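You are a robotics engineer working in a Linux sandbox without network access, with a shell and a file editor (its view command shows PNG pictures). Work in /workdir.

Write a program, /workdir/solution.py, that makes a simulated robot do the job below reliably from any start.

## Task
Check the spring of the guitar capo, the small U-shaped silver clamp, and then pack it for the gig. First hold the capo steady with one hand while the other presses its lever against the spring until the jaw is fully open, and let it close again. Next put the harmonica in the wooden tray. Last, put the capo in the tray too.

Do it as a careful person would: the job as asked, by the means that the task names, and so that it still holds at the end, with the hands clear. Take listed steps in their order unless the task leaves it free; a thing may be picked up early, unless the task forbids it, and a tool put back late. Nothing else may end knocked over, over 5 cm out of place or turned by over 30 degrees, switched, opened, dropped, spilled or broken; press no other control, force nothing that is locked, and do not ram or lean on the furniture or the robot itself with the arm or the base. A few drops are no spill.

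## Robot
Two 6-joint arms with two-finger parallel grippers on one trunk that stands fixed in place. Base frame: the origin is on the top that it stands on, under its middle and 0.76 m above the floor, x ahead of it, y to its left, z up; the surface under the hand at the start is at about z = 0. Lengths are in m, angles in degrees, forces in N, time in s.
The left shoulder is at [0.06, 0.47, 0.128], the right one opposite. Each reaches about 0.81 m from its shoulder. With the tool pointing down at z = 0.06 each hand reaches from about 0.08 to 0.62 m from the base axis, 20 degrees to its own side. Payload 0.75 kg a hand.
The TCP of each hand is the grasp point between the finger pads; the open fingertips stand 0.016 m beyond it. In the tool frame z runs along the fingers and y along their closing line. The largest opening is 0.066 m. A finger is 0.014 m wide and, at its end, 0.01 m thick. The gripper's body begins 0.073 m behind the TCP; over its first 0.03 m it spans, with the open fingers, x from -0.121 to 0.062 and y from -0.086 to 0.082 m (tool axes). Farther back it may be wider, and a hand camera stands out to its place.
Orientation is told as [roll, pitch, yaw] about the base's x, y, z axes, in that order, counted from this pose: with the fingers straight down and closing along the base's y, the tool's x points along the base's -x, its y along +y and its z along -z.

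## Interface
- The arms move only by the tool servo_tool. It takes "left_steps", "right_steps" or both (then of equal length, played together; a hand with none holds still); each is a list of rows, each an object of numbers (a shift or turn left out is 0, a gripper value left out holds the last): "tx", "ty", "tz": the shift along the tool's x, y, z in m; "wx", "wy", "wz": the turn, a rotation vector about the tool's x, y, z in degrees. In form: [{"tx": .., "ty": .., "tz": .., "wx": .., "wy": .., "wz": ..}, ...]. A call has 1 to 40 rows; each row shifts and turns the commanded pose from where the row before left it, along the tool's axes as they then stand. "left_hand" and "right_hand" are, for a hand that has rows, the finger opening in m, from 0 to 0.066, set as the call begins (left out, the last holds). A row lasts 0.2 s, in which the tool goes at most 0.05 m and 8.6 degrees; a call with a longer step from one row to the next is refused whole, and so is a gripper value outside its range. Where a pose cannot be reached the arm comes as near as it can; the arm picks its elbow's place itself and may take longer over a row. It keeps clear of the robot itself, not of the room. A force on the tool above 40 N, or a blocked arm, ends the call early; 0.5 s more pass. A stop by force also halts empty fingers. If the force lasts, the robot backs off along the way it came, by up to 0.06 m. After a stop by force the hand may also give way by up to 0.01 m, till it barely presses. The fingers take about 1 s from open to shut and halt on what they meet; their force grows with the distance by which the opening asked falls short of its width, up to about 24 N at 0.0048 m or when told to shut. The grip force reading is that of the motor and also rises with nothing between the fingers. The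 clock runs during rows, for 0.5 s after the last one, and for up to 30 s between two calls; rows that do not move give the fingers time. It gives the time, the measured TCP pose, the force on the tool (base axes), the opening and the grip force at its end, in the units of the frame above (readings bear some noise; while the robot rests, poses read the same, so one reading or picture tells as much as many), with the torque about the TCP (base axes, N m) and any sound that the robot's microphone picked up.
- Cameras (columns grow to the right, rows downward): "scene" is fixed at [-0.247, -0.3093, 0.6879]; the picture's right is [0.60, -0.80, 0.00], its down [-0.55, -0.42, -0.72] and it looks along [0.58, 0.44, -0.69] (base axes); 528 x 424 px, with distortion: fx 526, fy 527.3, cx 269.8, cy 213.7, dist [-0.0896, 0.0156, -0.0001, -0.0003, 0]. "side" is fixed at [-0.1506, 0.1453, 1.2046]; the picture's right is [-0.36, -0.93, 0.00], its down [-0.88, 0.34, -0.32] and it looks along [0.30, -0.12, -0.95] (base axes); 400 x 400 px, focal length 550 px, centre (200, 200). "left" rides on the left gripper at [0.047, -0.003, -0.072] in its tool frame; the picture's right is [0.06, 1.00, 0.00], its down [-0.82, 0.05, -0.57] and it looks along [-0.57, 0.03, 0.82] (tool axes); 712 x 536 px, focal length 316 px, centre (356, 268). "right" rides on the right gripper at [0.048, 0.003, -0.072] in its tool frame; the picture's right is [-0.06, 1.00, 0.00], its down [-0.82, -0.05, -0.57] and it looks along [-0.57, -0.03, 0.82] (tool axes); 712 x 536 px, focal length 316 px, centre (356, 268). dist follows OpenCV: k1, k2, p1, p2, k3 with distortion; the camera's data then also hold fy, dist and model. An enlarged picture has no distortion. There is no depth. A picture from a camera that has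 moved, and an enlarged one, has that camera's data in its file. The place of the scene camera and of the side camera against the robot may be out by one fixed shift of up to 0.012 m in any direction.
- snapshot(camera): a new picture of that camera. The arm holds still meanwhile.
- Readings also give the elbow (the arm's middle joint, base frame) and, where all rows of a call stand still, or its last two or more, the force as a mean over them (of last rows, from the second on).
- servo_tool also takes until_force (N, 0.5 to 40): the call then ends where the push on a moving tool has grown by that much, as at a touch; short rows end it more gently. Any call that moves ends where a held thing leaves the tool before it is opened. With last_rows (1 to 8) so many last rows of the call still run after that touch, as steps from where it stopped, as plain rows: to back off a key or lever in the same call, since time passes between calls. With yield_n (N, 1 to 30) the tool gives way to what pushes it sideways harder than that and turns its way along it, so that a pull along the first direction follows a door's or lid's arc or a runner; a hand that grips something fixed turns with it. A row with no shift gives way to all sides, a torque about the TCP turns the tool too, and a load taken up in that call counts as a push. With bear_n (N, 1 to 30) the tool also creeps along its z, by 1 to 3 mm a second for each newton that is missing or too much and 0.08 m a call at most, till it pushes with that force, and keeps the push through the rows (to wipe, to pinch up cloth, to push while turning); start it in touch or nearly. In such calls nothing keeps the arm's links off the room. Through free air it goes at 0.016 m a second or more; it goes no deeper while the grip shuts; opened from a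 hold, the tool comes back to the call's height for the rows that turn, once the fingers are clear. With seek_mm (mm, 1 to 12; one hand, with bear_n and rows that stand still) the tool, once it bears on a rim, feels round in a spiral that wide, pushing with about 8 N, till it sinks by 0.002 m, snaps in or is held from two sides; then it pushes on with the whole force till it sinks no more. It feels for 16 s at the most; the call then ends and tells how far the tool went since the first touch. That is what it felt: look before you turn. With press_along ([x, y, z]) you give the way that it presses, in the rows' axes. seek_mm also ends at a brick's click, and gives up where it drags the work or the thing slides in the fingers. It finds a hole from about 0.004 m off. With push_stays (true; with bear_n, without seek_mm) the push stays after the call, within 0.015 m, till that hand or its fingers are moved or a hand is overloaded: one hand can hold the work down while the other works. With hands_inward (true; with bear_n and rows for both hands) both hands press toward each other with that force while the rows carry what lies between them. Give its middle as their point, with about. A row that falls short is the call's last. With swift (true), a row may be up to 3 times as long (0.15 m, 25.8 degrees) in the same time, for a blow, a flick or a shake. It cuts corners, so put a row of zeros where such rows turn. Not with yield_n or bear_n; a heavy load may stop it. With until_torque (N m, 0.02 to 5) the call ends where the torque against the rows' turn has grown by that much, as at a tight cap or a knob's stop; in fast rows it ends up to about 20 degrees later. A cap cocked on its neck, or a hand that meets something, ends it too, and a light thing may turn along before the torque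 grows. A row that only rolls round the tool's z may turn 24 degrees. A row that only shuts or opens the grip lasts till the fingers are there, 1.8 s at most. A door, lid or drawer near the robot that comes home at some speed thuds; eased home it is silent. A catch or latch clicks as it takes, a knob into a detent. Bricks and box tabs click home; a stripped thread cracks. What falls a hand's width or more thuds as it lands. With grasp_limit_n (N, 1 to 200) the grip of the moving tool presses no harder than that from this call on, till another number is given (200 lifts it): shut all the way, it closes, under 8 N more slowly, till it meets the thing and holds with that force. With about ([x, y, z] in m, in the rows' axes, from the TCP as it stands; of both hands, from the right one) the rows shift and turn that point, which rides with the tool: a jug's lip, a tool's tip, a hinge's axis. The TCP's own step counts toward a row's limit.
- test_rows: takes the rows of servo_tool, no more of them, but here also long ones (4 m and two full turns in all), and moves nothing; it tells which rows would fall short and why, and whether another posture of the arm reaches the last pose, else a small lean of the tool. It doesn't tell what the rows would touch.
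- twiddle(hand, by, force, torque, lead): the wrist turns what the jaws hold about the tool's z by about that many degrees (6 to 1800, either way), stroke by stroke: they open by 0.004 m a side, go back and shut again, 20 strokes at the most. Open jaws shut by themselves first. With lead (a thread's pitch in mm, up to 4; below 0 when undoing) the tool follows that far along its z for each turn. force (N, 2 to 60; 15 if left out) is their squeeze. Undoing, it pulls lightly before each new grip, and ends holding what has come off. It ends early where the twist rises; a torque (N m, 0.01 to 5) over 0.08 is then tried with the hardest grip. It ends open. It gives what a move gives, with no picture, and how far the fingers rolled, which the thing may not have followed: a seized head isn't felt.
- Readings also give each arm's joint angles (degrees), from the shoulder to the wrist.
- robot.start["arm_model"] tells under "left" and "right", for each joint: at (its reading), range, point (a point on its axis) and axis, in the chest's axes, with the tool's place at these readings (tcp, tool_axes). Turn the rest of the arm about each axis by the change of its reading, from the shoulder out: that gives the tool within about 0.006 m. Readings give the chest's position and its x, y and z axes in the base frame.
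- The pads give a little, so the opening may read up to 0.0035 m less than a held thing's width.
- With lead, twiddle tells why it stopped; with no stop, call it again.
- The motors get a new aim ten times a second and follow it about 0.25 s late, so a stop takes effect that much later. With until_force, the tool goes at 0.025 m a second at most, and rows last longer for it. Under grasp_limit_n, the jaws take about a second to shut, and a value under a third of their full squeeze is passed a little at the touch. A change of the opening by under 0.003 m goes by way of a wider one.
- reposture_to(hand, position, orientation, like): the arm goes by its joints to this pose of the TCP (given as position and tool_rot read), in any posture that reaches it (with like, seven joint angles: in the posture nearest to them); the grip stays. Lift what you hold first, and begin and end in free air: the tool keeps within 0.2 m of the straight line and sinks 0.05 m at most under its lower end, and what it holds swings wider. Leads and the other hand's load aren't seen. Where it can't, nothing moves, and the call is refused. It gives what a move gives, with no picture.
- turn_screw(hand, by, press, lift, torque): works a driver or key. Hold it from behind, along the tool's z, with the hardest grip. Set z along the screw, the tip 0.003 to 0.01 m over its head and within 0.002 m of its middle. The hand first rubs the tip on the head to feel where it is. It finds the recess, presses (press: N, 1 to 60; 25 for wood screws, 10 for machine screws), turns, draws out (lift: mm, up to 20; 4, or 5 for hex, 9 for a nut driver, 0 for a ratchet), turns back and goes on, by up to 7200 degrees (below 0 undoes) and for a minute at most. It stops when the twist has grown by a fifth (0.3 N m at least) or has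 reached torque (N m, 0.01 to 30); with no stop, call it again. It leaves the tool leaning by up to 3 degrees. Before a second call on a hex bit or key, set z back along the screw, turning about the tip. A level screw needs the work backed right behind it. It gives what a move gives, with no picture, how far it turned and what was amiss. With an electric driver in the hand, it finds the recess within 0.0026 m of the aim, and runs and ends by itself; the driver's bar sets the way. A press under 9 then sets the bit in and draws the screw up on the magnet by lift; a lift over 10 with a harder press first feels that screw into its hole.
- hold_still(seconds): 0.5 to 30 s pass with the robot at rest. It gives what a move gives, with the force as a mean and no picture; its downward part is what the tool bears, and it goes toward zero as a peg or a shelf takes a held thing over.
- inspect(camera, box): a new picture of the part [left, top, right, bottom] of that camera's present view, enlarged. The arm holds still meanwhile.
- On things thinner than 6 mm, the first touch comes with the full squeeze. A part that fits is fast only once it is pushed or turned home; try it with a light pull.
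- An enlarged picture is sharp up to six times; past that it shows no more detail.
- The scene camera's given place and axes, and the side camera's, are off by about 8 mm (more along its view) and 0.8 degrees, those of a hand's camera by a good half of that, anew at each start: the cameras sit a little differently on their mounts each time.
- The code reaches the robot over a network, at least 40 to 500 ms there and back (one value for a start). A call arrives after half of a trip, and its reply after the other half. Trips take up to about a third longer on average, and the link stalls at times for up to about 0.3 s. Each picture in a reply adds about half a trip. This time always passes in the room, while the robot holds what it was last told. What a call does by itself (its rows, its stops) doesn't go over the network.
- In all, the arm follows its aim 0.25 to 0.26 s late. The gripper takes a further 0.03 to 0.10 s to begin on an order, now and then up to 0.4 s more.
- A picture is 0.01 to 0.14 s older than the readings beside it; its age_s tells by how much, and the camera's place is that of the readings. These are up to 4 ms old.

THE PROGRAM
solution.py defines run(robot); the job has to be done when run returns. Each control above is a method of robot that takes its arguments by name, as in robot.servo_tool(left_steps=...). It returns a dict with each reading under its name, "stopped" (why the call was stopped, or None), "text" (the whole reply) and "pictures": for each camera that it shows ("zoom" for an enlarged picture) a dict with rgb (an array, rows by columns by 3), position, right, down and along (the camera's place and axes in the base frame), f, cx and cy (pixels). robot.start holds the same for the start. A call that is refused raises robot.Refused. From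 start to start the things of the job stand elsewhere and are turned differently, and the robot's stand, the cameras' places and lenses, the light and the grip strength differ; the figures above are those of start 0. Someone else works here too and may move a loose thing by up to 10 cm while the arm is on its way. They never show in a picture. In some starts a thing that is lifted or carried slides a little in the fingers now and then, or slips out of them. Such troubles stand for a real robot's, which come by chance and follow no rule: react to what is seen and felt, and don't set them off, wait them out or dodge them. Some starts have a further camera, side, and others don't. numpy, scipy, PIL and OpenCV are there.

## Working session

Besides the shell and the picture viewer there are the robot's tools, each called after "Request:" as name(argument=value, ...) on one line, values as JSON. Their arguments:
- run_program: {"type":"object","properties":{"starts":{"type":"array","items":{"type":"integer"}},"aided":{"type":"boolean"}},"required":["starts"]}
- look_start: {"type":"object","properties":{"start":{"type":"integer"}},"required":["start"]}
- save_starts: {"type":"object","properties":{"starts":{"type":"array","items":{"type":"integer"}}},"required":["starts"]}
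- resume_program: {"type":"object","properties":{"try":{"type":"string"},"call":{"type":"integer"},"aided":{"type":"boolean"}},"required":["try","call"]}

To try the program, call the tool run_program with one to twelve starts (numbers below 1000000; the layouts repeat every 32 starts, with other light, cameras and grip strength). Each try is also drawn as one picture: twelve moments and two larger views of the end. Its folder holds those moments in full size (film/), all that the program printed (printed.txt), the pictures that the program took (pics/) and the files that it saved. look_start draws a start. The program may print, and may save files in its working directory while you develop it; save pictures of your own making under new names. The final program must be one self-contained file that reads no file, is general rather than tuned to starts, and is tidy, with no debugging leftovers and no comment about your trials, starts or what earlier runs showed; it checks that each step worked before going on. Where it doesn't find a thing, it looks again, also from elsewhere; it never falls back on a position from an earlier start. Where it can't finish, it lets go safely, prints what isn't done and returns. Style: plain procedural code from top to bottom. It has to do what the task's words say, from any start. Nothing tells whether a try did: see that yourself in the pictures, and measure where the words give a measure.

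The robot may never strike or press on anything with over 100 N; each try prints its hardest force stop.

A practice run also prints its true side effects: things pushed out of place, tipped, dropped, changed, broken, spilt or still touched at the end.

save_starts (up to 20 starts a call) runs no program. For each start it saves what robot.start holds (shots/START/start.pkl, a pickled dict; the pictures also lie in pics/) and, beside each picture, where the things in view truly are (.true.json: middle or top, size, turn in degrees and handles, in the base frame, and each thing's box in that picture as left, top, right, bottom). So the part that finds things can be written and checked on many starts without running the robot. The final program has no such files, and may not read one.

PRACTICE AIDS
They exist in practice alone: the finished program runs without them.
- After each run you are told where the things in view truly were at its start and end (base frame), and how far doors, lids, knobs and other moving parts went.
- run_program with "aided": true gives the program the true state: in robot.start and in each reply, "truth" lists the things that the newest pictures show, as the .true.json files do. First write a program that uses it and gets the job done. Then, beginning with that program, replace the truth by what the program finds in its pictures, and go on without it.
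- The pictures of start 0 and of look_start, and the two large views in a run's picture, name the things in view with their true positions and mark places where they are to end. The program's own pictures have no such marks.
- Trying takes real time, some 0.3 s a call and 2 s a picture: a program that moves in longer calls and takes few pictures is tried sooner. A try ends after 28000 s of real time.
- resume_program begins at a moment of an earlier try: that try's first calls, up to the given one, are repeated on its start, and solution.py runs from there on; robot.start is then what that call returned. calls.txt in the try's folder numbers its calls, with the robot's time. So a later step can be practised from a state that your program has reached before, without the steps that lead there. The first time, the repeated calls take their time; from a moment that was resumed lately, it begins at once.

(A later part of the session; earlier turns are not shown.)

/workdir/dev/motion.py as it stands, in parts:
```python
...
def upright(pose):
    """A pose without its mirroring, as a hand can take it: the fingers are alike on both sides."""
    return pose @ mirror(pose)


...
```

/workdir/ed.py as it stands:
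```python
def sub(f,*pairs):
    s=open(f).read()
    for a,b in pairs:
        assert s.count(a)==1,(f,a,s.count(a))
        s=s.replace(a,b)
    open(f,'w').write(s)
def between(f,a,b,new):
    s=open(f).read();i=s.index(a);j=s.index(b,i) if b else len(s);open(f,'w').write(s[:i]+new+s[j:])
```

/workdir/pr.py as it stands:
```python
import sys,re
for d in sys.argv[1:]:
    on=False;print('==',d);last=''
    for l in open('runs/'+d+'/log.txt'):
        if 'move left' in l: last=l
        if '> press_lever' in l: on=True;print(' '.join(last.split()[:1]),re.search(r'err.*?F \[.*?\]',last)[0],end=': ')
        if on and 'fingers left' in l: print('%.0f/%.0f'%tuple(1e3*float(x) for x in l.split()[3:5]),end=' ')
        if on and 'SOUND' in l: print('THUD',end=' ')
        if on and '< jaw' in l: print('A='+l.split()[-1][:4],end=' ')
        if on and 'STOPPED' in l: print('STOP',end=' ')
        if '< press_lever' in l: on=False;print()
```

Request:
run_program(starts=[6,8,2,3,14,17], aided=true)

```text
start 6: the program crashed; ended at 117 s after 41 calls; force stops 0; side effects: capo was dropped, not set down; picture: runs/020_start6/film.png
truly, at the start (base frame, m): guitar capo middle [0.384, -0.078, 0.006], turned -34.0 degrees; capo jaw middle [0.376, -0.089, 0.006], turned to -0.0 degrees (shut 0.0, open 25.0); harmonica middle [0.178, 0.319, 0.011], turned -17.0 degrees; wooden tray top [0.22, 0.03, 0.006], turned 0.0 degrees; drive gain knob middle [0.216, -0.148, 0.043], turned to 135.0 degrees (shut 0.0, open 270.0); drive tone knob middle [0.216, -0.182, 0.043], turned to 135.0 degrees (shut 0.0, open 270.0); wooden tray middle [0.22, 0.03, 0.023], turned 0.0 degrees; aa battery middle [0.35, 0.0, 0.007], turned 0.0 degrees; patch lead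 plug middle [0.249, -0.181, 0.018], turned -90.0 degrees; drive pedal footswitch middle [0.144, -0.165, 0.046], slid to -0.0 (shut 0.0, open 0.002); drive pedal middle [0.18, -0.165, 0.018], turned -90.0 degrees; patch lead middle [0.308, -0.225, 0.011]; power strip switch middle [0.552, 0.365, 0.04], turned to 12.0 degrees (shut -12.0, open 12.0); echo time knob middle [0.216, -0.268, 0.043], turned to 135.0 degrees (shut 0.0, open 270.0); patch lead plug middle [0.249, -0.269, 0.018], turned -90.0 degrees; echo mix knob middle [0.216, -0.302, 0.043], turned to 135.0 degrees (shut 0.0, open 270.0)
truly, at the end (base frame, m): guitar capo middle [0.51, 0.073, 0.006], turned -71.0 degrees; capo jaw middle [0.523, 0.078, 0.006], turned to -0.0 degrees (shut 0.0, open 25.0); harmonica middle [0.178, 0.319, 0.011], turned -17.0 degrees; wooden tray top [0.22, 0.03, 0.006], turned 0.0 degrees; aa battery middle [0.35, 0.0, 0.007], turned 0.0 degrees; drive gain knob middle [0.216, -0.148, 0.043], turned to 135.0 degrees (shut 0.0, open 270.0); wooden tray middle [0.22, 0.03, 0.023], turned 0.0 degrees; drive tone knob middle [0.216, -0.182, 0.043], turned to 135.0 degrees (shut 0.0, open 270.0); patch lead plug middle [0.249, -0.181, 0.018], turned -90.0 degrees; patch lead middle [0.308, -0.225, 0.011]; pick tin middle [0.32, 0.52, 0.012], turned 0.0 degrees; guitar pick middle [0.305, 0.519, 0.005], turned 0.0 degrees; guitar pick middle [0.335, 0.521, 0.005], turned -180.0 degrees; drive pedal middle [0.18, -0.165, 0.018], turned -90.0 degrees; drive pedal footswitch middle [0.144, -0.165, 0.046], slid to -0.0 (shut 0.0, open 0.002); power strip switch middle [0.552, 0.365, 0.04], turned to 12.0 degrees (shut -12.0, open 12.0)
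truly, parts that move: capo jaw turns from 0 (shut) to 25 (open) degrees: -0 at the start, -0 to -0 on the way, -0 at the end; drive gain knob turns from 0 (shut) to 270 (open) degrees: 135 at the start, 135 to 135 on the way, 135 at the end; drive tone knob turns from 0 (shut) to 270 (open) degrees: 135 at the start, 135 to 135 on the way, 135 at the end; drive pedal footswitch slides from 0 (shut) to 2 (open) mm: -0 at the start, -0 to -0 on the way, -0 at the end; power strip switch turns from -12 (shut) to 12 (open) degrees: 12 at the start, 12 to 12 on the way, 12 at the end; echo time knob turns from 0 (shut) to 270 (open) degrees: 135 at the start, 135 to 135 on the way, 135 at the end; echo mix knob turns from 0 (shut) to 270 (open) degrees: 135 at the start, 135 to 135 on the way, 135 at the end
Traceback (most recent call last):
  File "solution.py", line 974, in run
    try: _run(robot)
         ~~~~^^^^^^^
  File "solution.py", line 904, in run
    while steps and steps[0][1]():
                    ~~~~~~~~~~~^^
  File "solution.py", line 964, in g
    r = f(*a, **k)
  File "solution.py", line 766, in check_spring
    if not present_capo():
           ~~~~~~~~~~~~^^
  File "solution.py", line 964, in g
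    r = f(*a, **k)
  File "solution.py", line 706, in present_capo
    if not pick_up("right", CAPO):
           ~~~~~~~^^^^^^^^^^^^^^^
  File "solution.py", line 964, in g
    r = f(*a, **k)
  File "solution.py", line 635, in pick_up
    if search(hand, shape) is None:
       ~~~~~~^^^^^^^^^^^^^
  File "solution.py", line 964, in g
    r = f(*a, **k)
  File "solution.py", line 561, in search
    pose = spot(view, shape, (x, y), 0.22)
  File "solution.py", line 516, in spot
    pose, _, match, seen = best_fit(view, shape, guesses, LYING)
                           ~~~~~~~~^^^^^^^^^^^^^^^^^^^^^^^^^^^^^
  File "solution.py", line 942, in best_fit
    log('FIT', view['log'], shape['name'], ps(r[0]), 'jaw %.1f m %.2f s %.2f' % (np.degrees(r[1]), r[2], r[3]),
                                           ~~^^^^^^
  File "solution.py", line 921, in ps
    return '(%.1f %.1f %.1f | %.1f %.1f %.1f)' % (*(p[:3, 3] * 1000), *Rotation.from_matrix(p[:3, :3]).as_euler('xyz', degrees=True))
                                                                       ~~~~~~~~~~~~~~~~~~~~^^^^^^^^^^^
  File "scipy/spatial/transform/_rotation.pyx", line 1143, in scipy.spatial.transform._rotation.Rotation.from_matrix
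ValueError: Non-positive determinant (left-handed or null coordinate frame) in rotation matrix 0: [[ 0.3597 -0.9314 -0.0557]
 [-0.9308 -0.3624  0.0479]
 [ 0.0648 -0.0346  0.9973]].

start 8: the program crashed; ended at 27 s after 8 calls; force stops 0; side effects: none; picture: runs/020_start8/film.png
truly, at the start (base frame, m): guitar capo middle [0.388, -0.003, 0.006], turned -19.0 degrees; capo jaw middle [0.383, -0.016, 0.006], turned to -0.0 degrees (shut 0.0, open 25.0); harmonica middle [0.19, 0.235, 0.011], turned 30.0 degrees; wooden tray top [0.17, 0.03, 0.006], turned 0.0 degrees; drive gain knob middle [0.166, -0.148, 0.043], turned to 135.0 degrees (shut 0.0, open 270.0); aa battery middle [0.3, 0.0, 0.007], turned 0.0 degrees; drive tone knob middle [0.166, -0.182, 0.043], turned to 135.0 degrees (shut 0.0, open 270.0); patch lead plug middle [0.199, -0.181, 0.018], turned -90.0 degrees; wooden tray middle [0.17, 0.03, 0.023], turned 0.0 degrees; patch lead middle [0.258, -0.225, 0.011]; drive pedal middle [0.13, -0.165, 0.018], turned -90.0 degrees; drive pedal footswitch middle [0.094, -0.165, 0.046], slid to -0.0 (shut 0.0, open 0.002); power strip switch middle [0.502, 0.365, 0.04], turned to 12.0 degrees (shut -12.0, open 12.0); echo time knob middle [0.166, -0.268, 0.043], turned to 135.0 degrees (shut 0.0, open 270.0); patch lead plug middle [0.199, -0.269, 0.018], turned -90.0 degrees; echo mix knob middle [0.166, -0.302, 0.043], turned to 135.0 degrees (shut 0.0, open 270.0)
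truly, at the end (base frame, m): guitar capo middle [0.346, -0.091, 0.006], turned 1.0 degrees; capo jaw middle [0.346, -0.106, 0.006], turned to -0.0 degrees (shut 0.0, open 25.0); harmonica middle [0.19, 0.235, 0.011], turned 30.0 degrees; wooden tray top [0.17, 0.03, 0.006], turned 0.0 degrees; aa battery middle [0.3, 0.0, 0.007], turned 0.0 degrees; wooden tray middle [0.17, 0.03, 0.023], turned 0.0 degrees; patch lead plug middle [0.199, -0.181, 0.018], turned -90.0 degrees; patch lead middle [0.258, -0.225, 0.011]; power strip switch middle [0.502, 0.365, 0.04], turned to 12.0 degrees (shut -12.0, open 12.0); drive gain knob middle [0.166, -0.148, 0.043], turned to 135.0 degrees (shut 0.0, open 270.0); pick tin middle [0.27, 0.52, 0.012], turned 0.0 degrees; guitar pick middle [0.285, 0.521, 0.005], turned -180.0 degrees; guitar pick middle [0.255, 0.519, 0.005], turned 0.0 degrees; drive tone knob middle [0.166, -0.182, 0.043], turned to 135.0 degrees (shut 0.0, open 270.0); drive pedal middle [0.13, -0.165, 0.018], turned -90.0 degrees; guitar string box middle [0.391, 0.568, 0.012], turned -81.0 degrees
truly, parts that move: capo jaw turns from 0 (shut) to 25 (open) degrees: -0 at the start, -0 to -0 on the way, -0 at the end; drive gain knob turns from 0 (shut) to 270 (open) degrees: 135 at the start, 135 to 135 on the way, 135 at the end; drive tone knob turns from 0 (shut) to 270 (open) degrees: 135 at the start, 135 to 135 on the way, 135 at the end; drive pedal footswitch slides from 0 (shut) to 2 (open) mm: -0 at the start, -0 to -0 on the way, -0 at the end; power strip switch turns from -12 (shut) to 12 (open) degrees: 12 at the start, 12 to 12 on the way, 12 at the end; echo time knob turns from 0 (shut) to 270 (open) degrees: 135 at the start, 135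 to 135 on the way, 135 at the end; echo mix knob turns from 0 (shut) to 270 (open) degrees: 135 at the start, 135 to 135 on the way, 135 at the end
Traceback (most recent call last):
  File "solution.py", line 974, in run
    try: _run(robot)
         ~~~~^^^^^^^
  File "solution.py", line 904, in run
    while steps and steps[0][1]():
                    ~~~~~~~~~~~^^
  File "solution.py", line 964, in g
    r = f(*a, **k)
  File "solution.py", line 766, in check_spring
    if not present_capo():
           ~~~~~~~~~~~~^^
  File "solution.py", line 964, in g
    r = f(*a, **k)
  File "solution.py", line 706, in present_capo
    if not pick_up("right", CAPO):
           ~~~~~~~^^^^^^^^^^^^^^^
  File "solution.py", line 964, in g
    r = f(*a, **k)
  File "solution.py", line 638, in pick_up
    if not come_down(hand, shape, grip, opening):
           ~~~~~~~~~^^^^^^^^^^^^^^^^^^^^^^^^^^^^
  File "solution.py", line 964, in g
    r = f(*a, **k)
  File "solution.py", line 593, in come_down
    found = spot(look(hand), shape, last[:2, 3], 0.03, last)
  File "solution.py", line 516, in spot
    pose, _, match, seen = best_fit(view, shape, guesses, LYING)
                           ~~~~~~~~^^^^^^^^^^^^^^^^^^^^^^^^^^^^^
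  File "solution.py", line 942, in best_fit
    log('FIT', view['log'], shape['name'], ps(r[0]), 'jaw %.1f m %.2f s %.2f' % (np.degrees(r[1]), r[2], r[3]),
                                           ~~^^^^^^
  File "solution.py", line 921, in ps
    return '(%.1f %.1f %.1f | %.1f %.1f %.1f)' % (*(p[:3, 3] * 1000), *Rotation.from_matrix(p[:3, :3]).as_euler('xyz', degrees=True))
                                                                       ~~~~~~~~~~~~~~~~~~~~^^^^^^^^^^^
  File "scipy/spatial/transform/_rotation.pyx", line 1143, in scipy.spatial.transform._rotation.Rotation.from_matrix
ValueError: Non-positive determinant (left-handed or null coordinate frame) in rotation matrix 0: [[-0.0089 -0.9999 -0.0065]
 [-0.9999  0.0089  0.0127]
 [ 0.0127 -0.0066  0.9999]].

start 2: the program crashed; ended at 40 s after 10 calls; force stops 0; side effects: none; picture: runs/020_start2/film.png
truly, at the start (base frame, m): guitar capo middle [0.446, -0.025, 0.006], turned 103.0 degrees; capo jaw middle [0.46, -0.022, 0.006], turned to -0.0 degrees (shut 0.0, open 25.0); harmonica middle [0.159, 0.352, 0.011], turned -70.0 degrees; wooden tray top [0.22, 0.08, 0.006], turned 0.0 degrees; drive gain knob middle [0.216, -0.098, 0.043], turned to 135.0 degrees (shut 0.0, open 270.0); aa battery middle [0.35, 0.05, 0.007], turned 0.0 degrees; drive tone knob middle [0.216, -0.132, 0.043], turned to 135.0 degrees (shut 0.0, open 270.0); wooden tray middle [0.22, 0.08, 0.023], turned 0.0 degrees; patch lead plug middle [0.249, -0.131, 0.018], turned -90.0 degrees; drive pedal footswitch middle [0.144, -0.115, 0.046], slid to -0.0 (shut 0.0, open 0.002); drive pedal middle [0.18, -0.115, 0.018], turned -90.0 degrees; patch lead middle [0.308, -0.175, 0.011]; echo time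 knob middle [0.216, -0.218, 0.043], turned to 135.0 degrees (shut 0.0, open 270.0); patch lead plug middle [0.249, -0.219, 0.018], turned -90.0 degrees; echo mix knob middle [0.216, -0.252, 0.043], turned to 135.0 degrees (shut 0.0, open 270.0); echo pedal footswitch middle [0.144, -0.235, 0.046], slid to -0.0 (shut 0.0, open 0.002)
truly, at the end (base frame, m): guitar capo middle [0.389, -0.023, 0.006], turned 85.0 degrees; capo jaw middle [0.403, -0.025, 0.006], turned to -0.0 degrees (shut 0.0, open 25.0); harmonica middle [0.159, 0.352, 0.011], turned -70.0 degrees; wooden tray top [0.22, 0.08, 0.006], turned 0.0 degrees; aa battery middle [0.35, 0.05, 0.007], turned 0.0 degrees; patch lead middle [0.308, -0.175, 0.011]; patch lead plug middle [0.249, -0.131, 0.018], turned -90.0 degrees; drive gain knob middle [0.216, -0.098, 0.043], turned to 135.0 degrees (shut 0.0, open 270.0); wooden tray middle [0.22, 0.08, 0.023], turned 0.0 degrees; drive tone knob middle [0.216, -0.132, 0.043], turned to 135.0 degrees (shut 0.0, open 270.0); patch lead plug middle [0.249, -0.219, 0.018], turned -90.0 degrees; drive pedal middle [0.18, -0.115, 0.018], turned -90.0 degrees; echo time knob middle [0.216, -0.218, 0.043], turned to 135.0 degrees (shut 0.0, open 270.0); drive pedal footswitch middle [0.144, -0.115, 0.046], slid to -0.0 (shut 0.0, open 0.002); echo mix knob middle [0.216, -0.252, 0.043], turned to 135.0 degrees (shut 0.0, open 270.0); power strip switch middle [0.552, 0.415, 0.04], turned to 12.0 degrees (shut -12.0, open 12.0)
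truly, parts that move: capo jaw turns from 0 (shut) to 25 (open) degrees: -0 at the start, -0 to -0 on the way, -0 at the end; drive gain knob turns from 0 (shut) to 270 (open) degrees: 135 at the start, 135 to 135 on the way, 135 at the end; drive tone knob turns from 0 (shut) to 270 (open) degrees: 135 at the start, 135 to 135 on the way, 135 at the end; drive pedal footswitch slides from 0 (shut) to 2 (open) mm: -0 at the start, -0 to -0 on the way, -0 at the end; echo time knob turns from 0 (shut) to 270 (open) degrees: 135 at the start, 135 to 135 on the way, 135 at the end; echo mix knob turns from 0 (shut) to 270 (open) degrees: 135 at the start, 135 to 135 on the way, 135 at the end; echo pedal footswitch slides from 0 (shut) to 2 (open) mm: -0 at the start, -0 to -0 on the way, -0 at the end; power strip switch turns from -12 (shut) to 12 (open) degrees: 12 at the start, 12 to 12 on the way, 12 at the end
Traceback (most recent call last):
  File "solution.py", line 974, in run
    try: _run(robot)
         ~~~~^^^^^^^
  File "solution.py", line 904, in run
    while steps and steps[0][1]():
                    ~~~~~~~~~~~^^
  File "solution.py", line 964, in g
    r = f(*a, **k)
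  File "solution.py", line 766, in check_spring
    if not present_capo():
           ~~~~~~~~~~~~^^
  File "solution.py", line 964, in g
    r = f(*a, **k)
  File "solution.py", line 706, in present_capo
    if not pick_up("right", CAPO):
           ~~~~~~~^^^^^^^^^^^^^^^
  File "solution.py", line 964, in g
    r = f(*a, **k)
  File "solution.py", line 638, in pick_up
    if not come_down(hand, shape, grip, opening):
           ~~~~~~~~~^^^^^^^^^^^^^^^^^^^^^^^^^^^^
  File "solution.py", line 964, in g
    r = f(*a, **k)
  File "solution.py", line 593, in come_down
    found = spot(look(hand), shape, last[:2, 3], 0.03, last)
  File "solution.py", line 516, in spot
    pose, _, match, seen = best_fit(view, shape, guesses, LYING)
                           ~~~~~~~~^^^^^^^^^^^^^^^^^^^^^^^^^^^^^
  File "solution.py", line 942, in best_fit
    log('FIT', view['log'], shape['name'], ps(r[0]), 'jaw %.1f m %.2f s %.2f' % (np.degrees(r[1]), r[2], r[3]),
                                           ~~^^^^^^
  File "solution.py", line 921, in ps
    return '(%.1f %.1f %.1f | %.1f %.1f %.1f)' % (*(p[:3, 3] * 1000), *Rotation.from_matrix(p[:3, :3]).as_euler('xyz', degrees=True))
                                                                       ~~~~~~~~~~~~~~~~~~~~^^^^^^^^^^^
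  File "scipy/spatial/transform/_rotation.pyx", line 1143, in scipy.spatial.transform._rotation.Rotation.from_matrix
ValueError: Non-positive determinant (left-handed or null coordinate frame) in rotation matrix 0: [[-0.0355 -0.9986 -0.0398]
 [-0.9992  0.0349  0.0169]
 [ 0.0155 -0.0404  0.9991]].

start 3: the program ran to its end; ended at 277 s after 97 calls; force stops 0; side effects: none; picture: runs/020_start3/film.png
truly, at the start (base frame, m): guitar capo middle [0.445, -0.07, 0.006], turned 54.0 degrees; capo jaw middle [0.456, -0.079, 0.006], turned to -0.0 degrees (shut 0.0, open 25.0); harmonica middle [0.165, 0.334, 0.011], turned 173.0 degrees; wooden tray top [0.17, 0.08, 0.006], turned 0.0 degrees; patch lead middle [0.258, -0.175, 0.011]; patch lead plug middle [0.199, -0.131, 0.018], turned -90.0 degrees; drive gain knob middle [0.166, -0.098, 0.043], turned to 135.0 degrees (shut 0.0, open 270.0); drive tone knob middle [0.166, -0.132, 0.043], turned to 135.0 degrees (shut 0.0, open 270.0); aa battery middle [0.3, 0.05, 0.007], turned 0.0 degrees; patch lead plug middle [0.199, -0.219, 0.018], turned -90.0 degrees; echo time knob middle [0.166, -0.218, 0.043], turned to 135.0 degrees (shut 0.0, open 270.0); power strip switch middle [0.502, 0.415, 0.04], turned to 12.0 degrees (shut -12.0, open 12.0); drive pedal middle [0.13, -0.115, 0.018], turned -90.0 degrees; echo mix knob middle [0.166, -0.252, 0.043], turned to 135.0 degrees (shut 0.0, open 270.0); wooden tray middle [0.17, 0.08, 0.023], turned 0.0 degrees; echo pedal middle [0.13, -0.235, 0.018], turned -90.0 degrees
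truly, at the end (base frame, m): guitar capo middle [0.208, 0.052, 0.012], turned 0.0 degrees; capo jaw middle [0.208, 0.038, 0.012], turned to -0.0 degrees (shut 0.0, open 25.0); harmonica middle [0.146, 0.08, 0.017], turned -147.0 degrees; wooden tray top [0.17, 0.08, 0.006], turned 0.0 degrees; patch lead middle [0.258, -0.175, 0.011]; patch lead plug middle [0.199, -0.219, 0.018], turned -90.0 degrees; echo mix knob middle [0.166, -0.252, 0.043], turned to 135.0 degrees (shut 0.0, open 270.0); echo time knob middle [0.166, -0.218, 0.043], turned to 135.0 degrees (shut 0.0, open 270.0); power strip switch middle [0.502, 0.415, 0.04], turned to 12.0 degrees (shut -12.0, open 12.0); patch lead plug middle [0.199, -0.131, 0.018], turned -90.0 degrees; drive tone knob middle [0.166, -0.132, 0.043], turned to 135.0 degrees (shut 0.0, open 270.0); drive gain knob middle [0.166, -0.098, 0.043], turned to 135.0 degrees (shut 0.0, open 270.0); echo pedal middle [0.13, -0.235, 0.018], turned -90.0 degrees; pick tin middle [0.27, 0.57, 0.012], turned 0.0 degrees; guitar pick middle [0.285, 0.571, 0.005], turned -180.0 degrees; guitar pick middle [0.255, 0.569, 0.005], turned 0.0 degrees
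truly, parts that move: capo jaw turns from 0 (shut) to 25 (open) degrees: -0 at the start, -0 to 25 on the way, -0 at the end; drive gain knob turns from 0 (shut) to 270 (open) degrees: 135 at the start, 135 to 135 on the way, 135 at the end; drive tone knob turns from 0 (shut) to 270 (open) degrees: 135 at the start, 135 to 135 on the way, 135 at the end; echo time knob turns from 0 (shut) to 270 (open) degrees: 135 at the start, 135 to 135 on the way, 135 at the end; power strip switch turns from -12 (shut) to 12 (open) degrees: 12 at the start, 12 to 12 on the way, 12 at the end; echo mix knob turns from 0 (shut) to 270 (open) degrees: 135 at the start, 135 to 135 on the way, 135 at the end; drive pedal footswitch slides from 0 (shut) to 2 (open) mm: -0 at the start, -0 to -0 on the way, -0 at the end; echo pedal footswitch slides from 0 (shut) to 2 (open) mm: -0 at the start, -0 to -0 on the way, -0 at the end
All done.

start 14: the program crashed; ended at 29 s after 7 calls; force stops 0; side effects: none; picture: runs/020_start14/film.png
truly, at the start (base frame, m): guitar capo middle [0.284, -0.05, 0.006], turned -115.0 degrees; capo jaw middle [0.272, -0.043, 0.006], turned to -0.0 degrees (shut 0.0, open 25.0); harmonica middle [0.099, 0.277, 0.011], turned 134.0 degrees; wooden tray top [0.17, 0.08, 0.006], turned 0.0 degrees; drive gain knob middle [0.166, -0.098, 0.043], turned to 135.0 degrees (shut 0.0, open 270.0); aa battery middle [0.3, 0.05, 0.007], turned 0.0 degrees; drive tone knob middle [0.166, -0.132, 0.043], turned to 135.0 degrees (shut 0.0, open 270.0); patch lead plug middle [0.199, -0.131, 0.018], turned -90.0 degrees; patch lead middle [0.258, -0.175, 0.011]; wooden tray middle [0.17, 0.08, 0.023], turned 0.0 degrees; drive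 pedal middle [0.13, -0.115, 0.018], turned -90.0 degrees; drive pedal footswitch middle [0.094, -0.115, 0.046], slid to -0.0 (shut 0.0, open 0.002); echo time knob middle [0.166, -0.218, 0.043], turned to 135.0 degrees (shut 0.0, open 270.0); patch lead plug middle [0.199, -0.219, 0.018], turned -90.0 degrees; echo mix knob middle [0.166, -0.252, 0.043], turned to 135.0 degrees (shut 0.0, open 270.0); echo pedal middle [0.13, -0.235, 0.018], turned -90.0 degrees
truly, at the end (base frame, m): guitar capo middle [0.36, -0.022, 0.006], turned -111.0 degrees; capo jaw middle [0.347, -0.016, 0.006], turned to -0.0 degrees (shut 0.0, open 25.0); harmonica middle [0.099, 0.277, 0.011], turned 134.0 degrees; wooden tray top [0.17, 0.08, 0.006], turned 0.0 degrees; patch lead plug middle [0.199, -0.131, 0.018], turned -90.0 degrees; patch lead middle [0.258, -0.175, 0.011]; drive gain knob middle [0.166, -0.098, 0.043], turned to 135.0 degrees (shut 0.0, open 270.0); aa battery middle [0.3, 0.05, 0.007], turned 0.0 degrees; drive tone knob middle [0.166, -0.132, 0.043], turned to 135.0 degrees (shut 0.0, open 270.0); drive pedal middle [0.13, -0.115, 0.018], turned -90.0 degrees; patch lead plug middle [0.199, -0.219, 0.018], turned -90.0 degrees; echo time knob middle [0.166, -0.218, 0.043], turned to 135.0 degrees (shut 0.0, open 270.0); wooden tray middle [0.17, 0.08, 0.023], turned 0.0 degrees; drive pedal footswitch middle [0.094, -0.115, 0.046], slid to -0.0 (shut 0.0, open 0.002); echo mix knob middle [0.166, -0.252, 0.043], turned to 135.0 degrees (shut 0.0, open 270.0); echo pedal middle [0.13, -0.235, 0.018], turned -90.0 degrees
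truly, parts that move: capo jaw turns from 0 (shut) to 25 (open) degrees: -0 at the start, -0 to -0 on the way, -0 at the end; drive gain knob turns from 0 (shut) to 270 (open) degrees: 135 at the start, 135 to 135 on the way, 135 at the end; drive tone knob turns from 0 (shut) to 270 (open) degrees: 135 at the start, 135 to 135 on the way, 135 at the end; drive pedal footswitch slides from 0 (shut) to 2 (open) mm: -0 at the start, -0 to -0 on the way, -0 at the end; echo time knob turns from 0 (shut) to 270 (open) degrees: 135 at the start, 135 to 135 on the way, 135 at the end; echo mix knob turns from 0 (shut) to 270 (open) degrees: 135 at the start, 135 to 135 on the way, 135 at the end; echo pedal footswitch slides from 0 (shut) to 2 (open) mm: -0 at the start, -0 to -0 on the way, -0 at the end
Traceback (most recent call last):
  File "solution.py", line 974, in run
    try: _run(robot)
         ~~~~^^^^^^^
  File "solution.py", line 904, in run
    while steps and steps[0][1]():
                    ~~~~~~~~~~~^^
  File "solution.py", line 964, in g
    r = f(*a, **k)
  File "solution.py", line 766, in check_spring
    if not present_capo():
           ~~~~~~~~~~~~^^
  File "solution.py", line 964, in g
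    r = f(*a, **k)
  File "solution.py", line 706, in present_capo
    if not pick_up("right", CAPO):
           ~~~~~~~^^^^^^^^^^^^^^^
  File "solution.py", line 964, in g
    r = f(*a, **k)
  File "solution.py", line 638, in pick_up
    if not come_down(hand, shape, grip, opening):
           ~~~~~~~~~^^^^^^^^^^^^^^^^^^^^^^^^^^^^
  File "solution.py", line 964, in g
    r = f(*a, **k)
  File "solution.py", line 593, in come_down
    found = spot(look(hand), shape, last[:2, 3], 0.03, last)
  File "solution.py", line 516, in spot
    pose, _, match, seen = best_fit(view, shape, guesses, LYING)
                           ~~~~~~~~^^^^^^^^^^^^^^^^^^^^^^^^^^^^^
  File "solution.py", line 942, in best_fit
    log('FIT', view['log'], shape['name'], ps(r[0]), 'jaw %.1f m %.2f s %.2f' % (np.degrees(r[1]), r[2], r[3]),
                                           ~~^^^^^^
  File "solution.py", line 921, in ps
    return '(%.1f %.1f %.1f | %.1f %.1f %.1f)' % (*(p[:3, 3] * 1000), *Rotation.from_matrix(p[:3, :3]).as_euler('xyz', degrees=True))
                                                                       ~~~~~~~~~~~~~~~~~~~~^^^^^^^^^^^
  File "scipy/spatial/transform/_rotation.pyx", line 1143, in scipy.spatial.transform._rotation.Rotation.from_matrix
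ValueError: Non-positive determinant (left-handed or null coordinate frame) in rotation matrix 0: [[-0.9016  0.4324 -0.0142]
 [ 0.4324  0.9017  0.003 ]
 [-0.0141  0.0034  0.9999]].

start 17: the program ran to its end; ended at 264 s after 95 calls; force stops 0; side effects: none; picture: runs/020_start17/film.png
truly, at the start (base frame, m): guitar capo middle [0.399, 0.004, 0.006], turned -113.0 degrees; capo jaw middle [0.386, 0.01, 0.006], turned to -0.0 degrees (shut 0.0, open 25.0); harmonica middle [0.256, 0.232, 0.011], turned 151.0 degrees; wooden tray top [0.17, 0.03, 0.006], turned 0.0 degrees; aa battery middle [0.3, 0.0, 0.007], turned 0.0 degrees; drive gain knob middle [0.166, -0.148, 0.043], turned to 135.0 degrees (shut 0.0, open 270.0); patch lead plug middle [0.199, -0.181, 0.018], turned -90.0 degrees; wooden tray middle [0.17, 0.03, 0.023], turned 0.0 degrees; patch lead middle [0.258, -0.225, 0.011]; drive tone knob middle [0.166, -0.182, 0.043], turned to 135.0 degrees (shut 0.0, open 270.0); drive pedal middle [0.13, -0.165, 0.018], turned -90.0 degrees; patch lead plug middle [0.199, -0.269, 0.018], turned -90.0 degrees; power strip switch middle [0.502, 0.365, 0.04], turned to 12.0 degrees (shut -12.0, open 12.0); drive pedal footswitch middle [0.094, -0.165, 0.046], slid to -0.0 (shut 0.0, open 0.002); echo pedal middle [0.13, -0.285, 0.018], turned -90.0 degrees; guitar pick middle [0.285, 0.521, 0.005], turned -180.0 degrees
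truly, at the end (base frame, m): guitar capo middle [0.215, 0.012, 0.012], turned 0.0 degrees; capo jaw middle [0.214, -0.002, 0.012], turned to -0.0 degrees (shut 0.0, open 25.0); harmonica middle [0.136, 0.031, 0.017], turned -147.0 degrees; wooden tray top [0.17, 0.03, 0.006], turned 0.0 degrees; patch lead middle [0.258, -0.225, 0.011]; patch lead plug middle [0.199, -0.269, 0.018], turned -90.0 degrees; power strip switch middle [0.502, 0.365, 0.04], turned to 12.0 degrees (shut -12.0, open 12.0); patch lead plug middle [0.199, -0.181, 0.018], turned -90.0 degrees; echo time knob middle [0.166, -0.268, 0.043], turned to 135.0 degrees (shut 0.0, open 270.0); echo mix knob middle [0.166, -0.302, 0.043], turned to 135.0 degrees (shut 0.0, open 270.0); drive tone knob middle [0.166, -0.182, 0.043], turned to 135.0 degrees (shut 0.0, open 270.0); pick tin middle [0.27, 0.52, 0.012], turned 0.0 degrees; guitar pick middle [0.285, 0.521, 0.005], turned -180.0 degrees; drive gain knob middle [0.166, -0.148, 0.043], turned to 135.0 degrees (shut 0.0, open 270.0); echo pedal middle [0.13, -0.285, 0.018], turned -90.0 degrees; drive pedal middle [0.13, -0.165, 0.018], turned -90.0 degrees
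truly, parts that move: capo jaw turns from 0 (shut) to 25 (open) degrees: -0 at the start, -0 to 25 on the way, -0 at the end; drive gain knob turns from 0 (shut) to 270 (open) degrees: 135 at the start, 135 to 135 on the way, 135 at the end; drive tone knob turns from 0 (shut) to 270 (open) degrees: 135 at the start, 135 to 135 on the way, 135 at the end; power strip switch turns from -12 (shut) to 12 (open) degrees: 12 at the start, 12 to 12 on the way, 12 at the end; drive pedal footswitch slides from 0 (shut) to 2 (open) mm: -0 at the start, -0 to -0 on the way, -0 at the end; echo time knob turns from 0 (shut) to 270 (open) degrees: 135 at the start, 135 to 135 on the way, 135 at the end; echo mix knob turns from 0 (shut) to 270 (open) degrees: 135 at the start, 135 to 135 on the way, 135 at the end; echo pedal footswitch slides from 0 (shut) to 2 (open) mm: -0 at the start, -0 to -0 on the way, -0 at the end
All done.
```

```bash
cd /workdir && python - <<'E'
from ed import *
sub('dev/dbg.py',("""        return '(%.1f %.1f %.1f | %.1f %.1f %.1f)' % (*(p[:3, 3] * 1000), *Rotation.from_matrix(p[:3, :3]).as_euler('xyz', degrees=True))""",
"""        return '(%.1f %.1f %.1f | %.1f %.1f %.1f)' % (*(p[:3, 3] * 1000), *Rotation.from_matrix(upright(p)[:3, :3]).as_euler('xyz', degrees=True)) + ' M' * int(np.linalg.det(p) < 0)"""))
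E
cut -c1-170 runs/020_start6/log.txt | awk '!/FIT/ || !seen[$3]++' ; python pr.py 020_start3 020_start17; python rep.py 020
```

```text
   3.5  move left [300 320 220] err [ 0.9 -0.5  1.2] 0.4 F [11 -8  6] open 0.066
   3.5  > check_spring
   3.5   > present_capo
   3.5    > pick_up right capo
   3.5     > search right capo
   5.7      fingers right 0.0660 0.0662 0.1
   5.7      move right [ 330 -120  230] err [-2.2 -0.6  0.5] 0.2 F [11 16  7] open 0.0662
   5.7      FIT 0 capo (418.6 -115.2 1.2 | -1.1 -2.9 -31.2) jaw 0.0 m 0.97 s 1.00 TRUE [0.384, -0.078, 0.006] -34.0 -0.0
   5.7     < search (410.9 -106.2 0.0 | 0.0 0.0 -31.3)
   5.7     > come_down right capo (12.6 14.3 17.5 | 180.0 0.0 180.0) 0.0200
  18.9      fingers right 0.0500 0.0503 0.1
  18.9      move right [ 429 -101  108] err [-0.2  1.2 -0.9] 0.7 F [-15 -14  -2] open 0.0503
  18.9      FIT 1 capo (399.8 -99.9 -19.0 | -3.6 -1.8 -31.9) jaw -0.0 m 0.82 s 1.00 TRUE [0.384, -0.078, 0.006] -34.0 -0.0
  25.1      move right [418 -85  51] err [ 3.2 -0.9 -1. ] 0.6 F [ 0 -1  5] open 0.0503
  25.1      FIT 2 capo (394.5 -90.2 -14.1 | -3.1 -6.1 -30.0) jaw -0.0 m 0.89 s 0.98 TRUE [0.384, -0.078, 0.006] -34.0 -0.0
  31.6      fingers right 0.0200 0.02 0.1
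  31.6      move right [409 -79  22] err [0.5 1.9 2.1] 0.3 F [3 2 5] open 0.02
  33.3      move right [409 -79  22] err [-0.6 -1.1 -2.2] 0.4 F [11 13  0] open 0.02
  34.8      move right [409 -79  22] err [-0.8  0.6 -0.5] 0.2 F [ 6  8 -5] open 0.02
  34.8      FIT 3 capo (393.0 -85.3 -12.6 | -2.0 -4.1 -29.0) jaw 0.0 m 0.85 s 0.73 TRUE [0.384, -0.078, 0.006] -34.0 -0.0
  41.6      move right [412 -79   4] err [0.2 1.4 5.8] 0.5 F [-2 -1 10] open 0.0201
  43.1      move right [412 -79   4] err [0.1 1.4 5.8] 0.7 F [ 6  9 17] open 0.0204
  44.6      move right [412 -78  15] err [ 0.4 -1.2 -6. ] 0.7 F [-3 -1 -4] open 0.02
  44.6     < come_down True
  46.9     fingers right 0.0000 0.0091 32.8
  49.1     move right [414 -79  41] err [ -2.   -2.  -10.3] 1.1 F [-2 -1 -8] open 0.0089
  49.1     > measure_held right
  49.1      FIT 4 capo (389.9 -86.3 5.7 | -3.0 -0.8 -30.4) jaw -0.0 m 0.97 s 0.58 TRUE [0.384, -0.081, 0.027] -34.0 -0.0
  49.1     < measure_held True held (16.9 14.0 25.6 | 177.6 -0.7 -178.3)
  49.1    < pick_up True
  52.5    move right [412 -81  70] err [ 0.3 -0.3  2.3] 0.1 F [-2 -1 -9] open 0.0089
  55.7    move right [ 427 -106   76] err [0.2 1.4 1.3] 0.4 F [17 18 -1] open 0.0089
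  55.7    > set_down right (410.0 -120.0 0.0 | 0.0 0.0 0.0)
  57.7     move right [ 427 -106   38] err [0.7 0.1 2.6] 0.3 F [2 3 5] open 0.0089
  59.2     move right [ 427 -106   38] err [ 0.1 -0.8 -0.9] 0.1 F [3 2 2] open 0.0089
  61.1     move right [ 427 -106   26] err [-0.2 -0.5 -0.5] 0.4 F [0 0 5] open 0.0089
  63.6     fingers right 0.0179 0.0177 0.1
  66.2     move right [ 427 -107  120] err [-1.9 -1.2 -3. ] 0.5 F [-1 -1 -8] open 0.0177
  66.2    < set_down None
  66.2    > pick_up right capo
  66.2     > search right capo
  68.6      fingers right 0.0660 0.0658 0.0
  68.6      move right [ 380 -120  230] err [0.8 0.9 3. ] 0.2 F [ 1 -1 -8] open 0.0658
  68.6      FIT 5 capo (435.5 -149.6 2.0 | -1.3 -2.1 -7.6) jaw -0.0 m 0.99 s 1.00 TRUE [0.405, -0.113, 0.006] -8.0 -0.0
  68.6     < search (428.1 -143.5 0.0 | 0.0 0.0 -7.6)
  68.6     > come_down right capo (12.6 14.3 17.5 | 180.0 0.0 180.0) 0.0200
  80.3      fingers right 0.0500 0.05 0.1
  80.3      move right [ 442 -131  108] err [-1.8  0.5  0.6] 0.3 F [3 3 6] open 0.05
  80.3      FIT 6 capo (422.4 -134.7 -22.4 | 0.2 -1.3 -5.1) jaw -0.0 m 0.83 s 1.00 TRUE [0.405, -0.113, 0.006] -8.0 -0.0
  86.6      move right [ 432 -121   50] err [ 3.1 -2.2 -0.1] 0.3 F [3 2 6] open 0.05
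  86.6      FIT 7 capo (418.3 -124.8 -19.8 | -3.3 -3.2 -3.2) jaw -0.0 m 0.79 s 1.00 TRUE [0.405, -0.113, 0.006] -8.0 -0.0
  91.7      fingers right 0.0200 0.02 0.1
  91.7      move right [ 427 -110   22] err [-0.5  0.2 -0.1] 0.2 F [4 2 6] open 0.02
  91.7      FIT 8 capo (412.4 -118.7 -9.0 | -3.0 -2.9 -2.9) jaw 0.0 m 0.89 s 0.66 TRUE [0.405, -0.113, 0.006] -8.0 -0.0
  96.2      move right [ 425 -105    9] err [-1.1 -0.2  2.1] 0.5 F [-3 -5  7] open 0.02
  97.7      move right [ 425 -105    9] err [-0.8  0.   2. ] 0.3 F [-14 -15   6] open 0.0208
  97.7     < come_down True
 100.2     fingers right 0.0000 0.0095 33.4
 102.4     move right [ 426 -104   41] err [-1.1 -0.5 -9.6] 0.7 F [-1 -1 -9] open 0.0089
 102.4     > measure_held right
 102.4      FIT 9 capo (411.5 -117.9 10.2 | 0.1 -6.1 -3.8) jaw -0.0 m 0.94 s 0.51 TRUE [0.405, -0.114, 0.026] -9.0 -0.0
 102.4     < measure_held True held (16.3 13.5 19.8 | 178.8 -11.4 179.9)
 102.4    < pick_up True
 105.7    move right [ 425 -105   80] err [-0.3  0.9  0.9] 0.1 F [-1  0 -8] open 0.0089
 111.1    STOPPED stopped in row 22 (right hand): the held thing left the tool; the commanded pose is now the measured one
 111.1    SOUND heard: thud
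 111.1    move right [410 -60 130] err [ 1.2 -6.6  0.1] 18.8 F [-13  -7   1] open 0.0001
 111.1    > measure_held right
 111.1    < measure_held False held (16.3 13.5 19.8 | 178.8 -11.4 179.9)
 111.1    > pick_up right capo
 111.1     > search right capo
 116.6      fingers right 0.0660 0.0661 0.1
 116.6      move right [360 -47 230] err [ 2.5 -0.7 -4.3] 0.9 F [ -1  -2 -10] open 0.0661
 116.6      END real 174 s cal 0.9498648760965984 0.9571040811134869
== 020_start3
98.0 err [0.4 0.  0. ] 0.4 F [-11  12   3]: 8/3 14/8 20/14 23/16 27/19 THUD 30/19 A=27.3 19/13 15/9 10/5 5/1 0/1 
== 020_start17
104.9 err [ 1.7  1.1 -0.4] 0.2 F [-8 11  2]: 8/5 14/10 20/15 23/18 THUD 27/20 A=25.1 20/18 15/10 10/7 5/2 0/0 
runs/020_start2 | t 40.3 search 1 downF 0 enter 0 enterF 0 trayF 0 setdown 0 seenF 0 jaw []
   m c:.34 .57 .96 | in tray
  held x/z/tilt
runs/020_start3 | t 277.4 search 3 downF 0 enter 1 enterF 0 trayF 0 setdown 2 seenF 0 jaw ['27.3', '-2.5']
   m c:.59 .81 .82 t:.85 .86 .86 h:.59 .75 .75 | in tray (-22.8 -1.2 33.2) (24.9 -27.7 -1.0)
   press first 3.2 max 19.4/29.9 last 1.2/4.9  held x/z/tilt 13/18/-1 14/19/-3 14/19/-4 4/23/-2 2/22/-2 4/23/-2 14/21/-22 15/22/-24
runs/020_start6 | t 116.6 search 3 downF 0 enter 0 enterF 0 trayF 0 setdown 1 seenF 0 jaw []
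   m c:.60 .65 .79 | in tray
  held x/z/tilt 17/26/-1 16/20/-11 16/20/-11
    111.1 STOPPED stopped in row 22 (right hand): the held thing left the tool; the commanded pose is now the meas
runs/020_start8 | t 26.3 search 1 downF 0 enter 0 enterF 0 trayF 0 setdown 0 seenF 0 jaw []
   m c:.96 .97 .99 | in tray
  held x/z/tilt
runs/020_start14 | t 28.3 search 1 downF 0 enter 0 enterF 0 trayF 0 setdown 0 seenF 0 jaw []
   m c:.92 .97 .97 | in tray
  held x/z/tilt
runs/020_start17 | t 263.7 search 3 downF 0 enter 1 enterF 0 trayF 0 setdown 2 seenF 0 jaw ['25.1', '0.30']
   m c:.29 .60 .81 t:.79 .79 .79 h:.68 .73 .75 | in tray (-39.3 3.3 33.6) (51.6 -30.2 0.7)
   press first 4.7 max 19.8/26.6 last 2.1/4.9  held x/z/tilt 12/17/-0 13/17/-1 12/18/-0 -3/25/1 -3/25/2 -2/25/2 12/18/-1 13/18/-2
```

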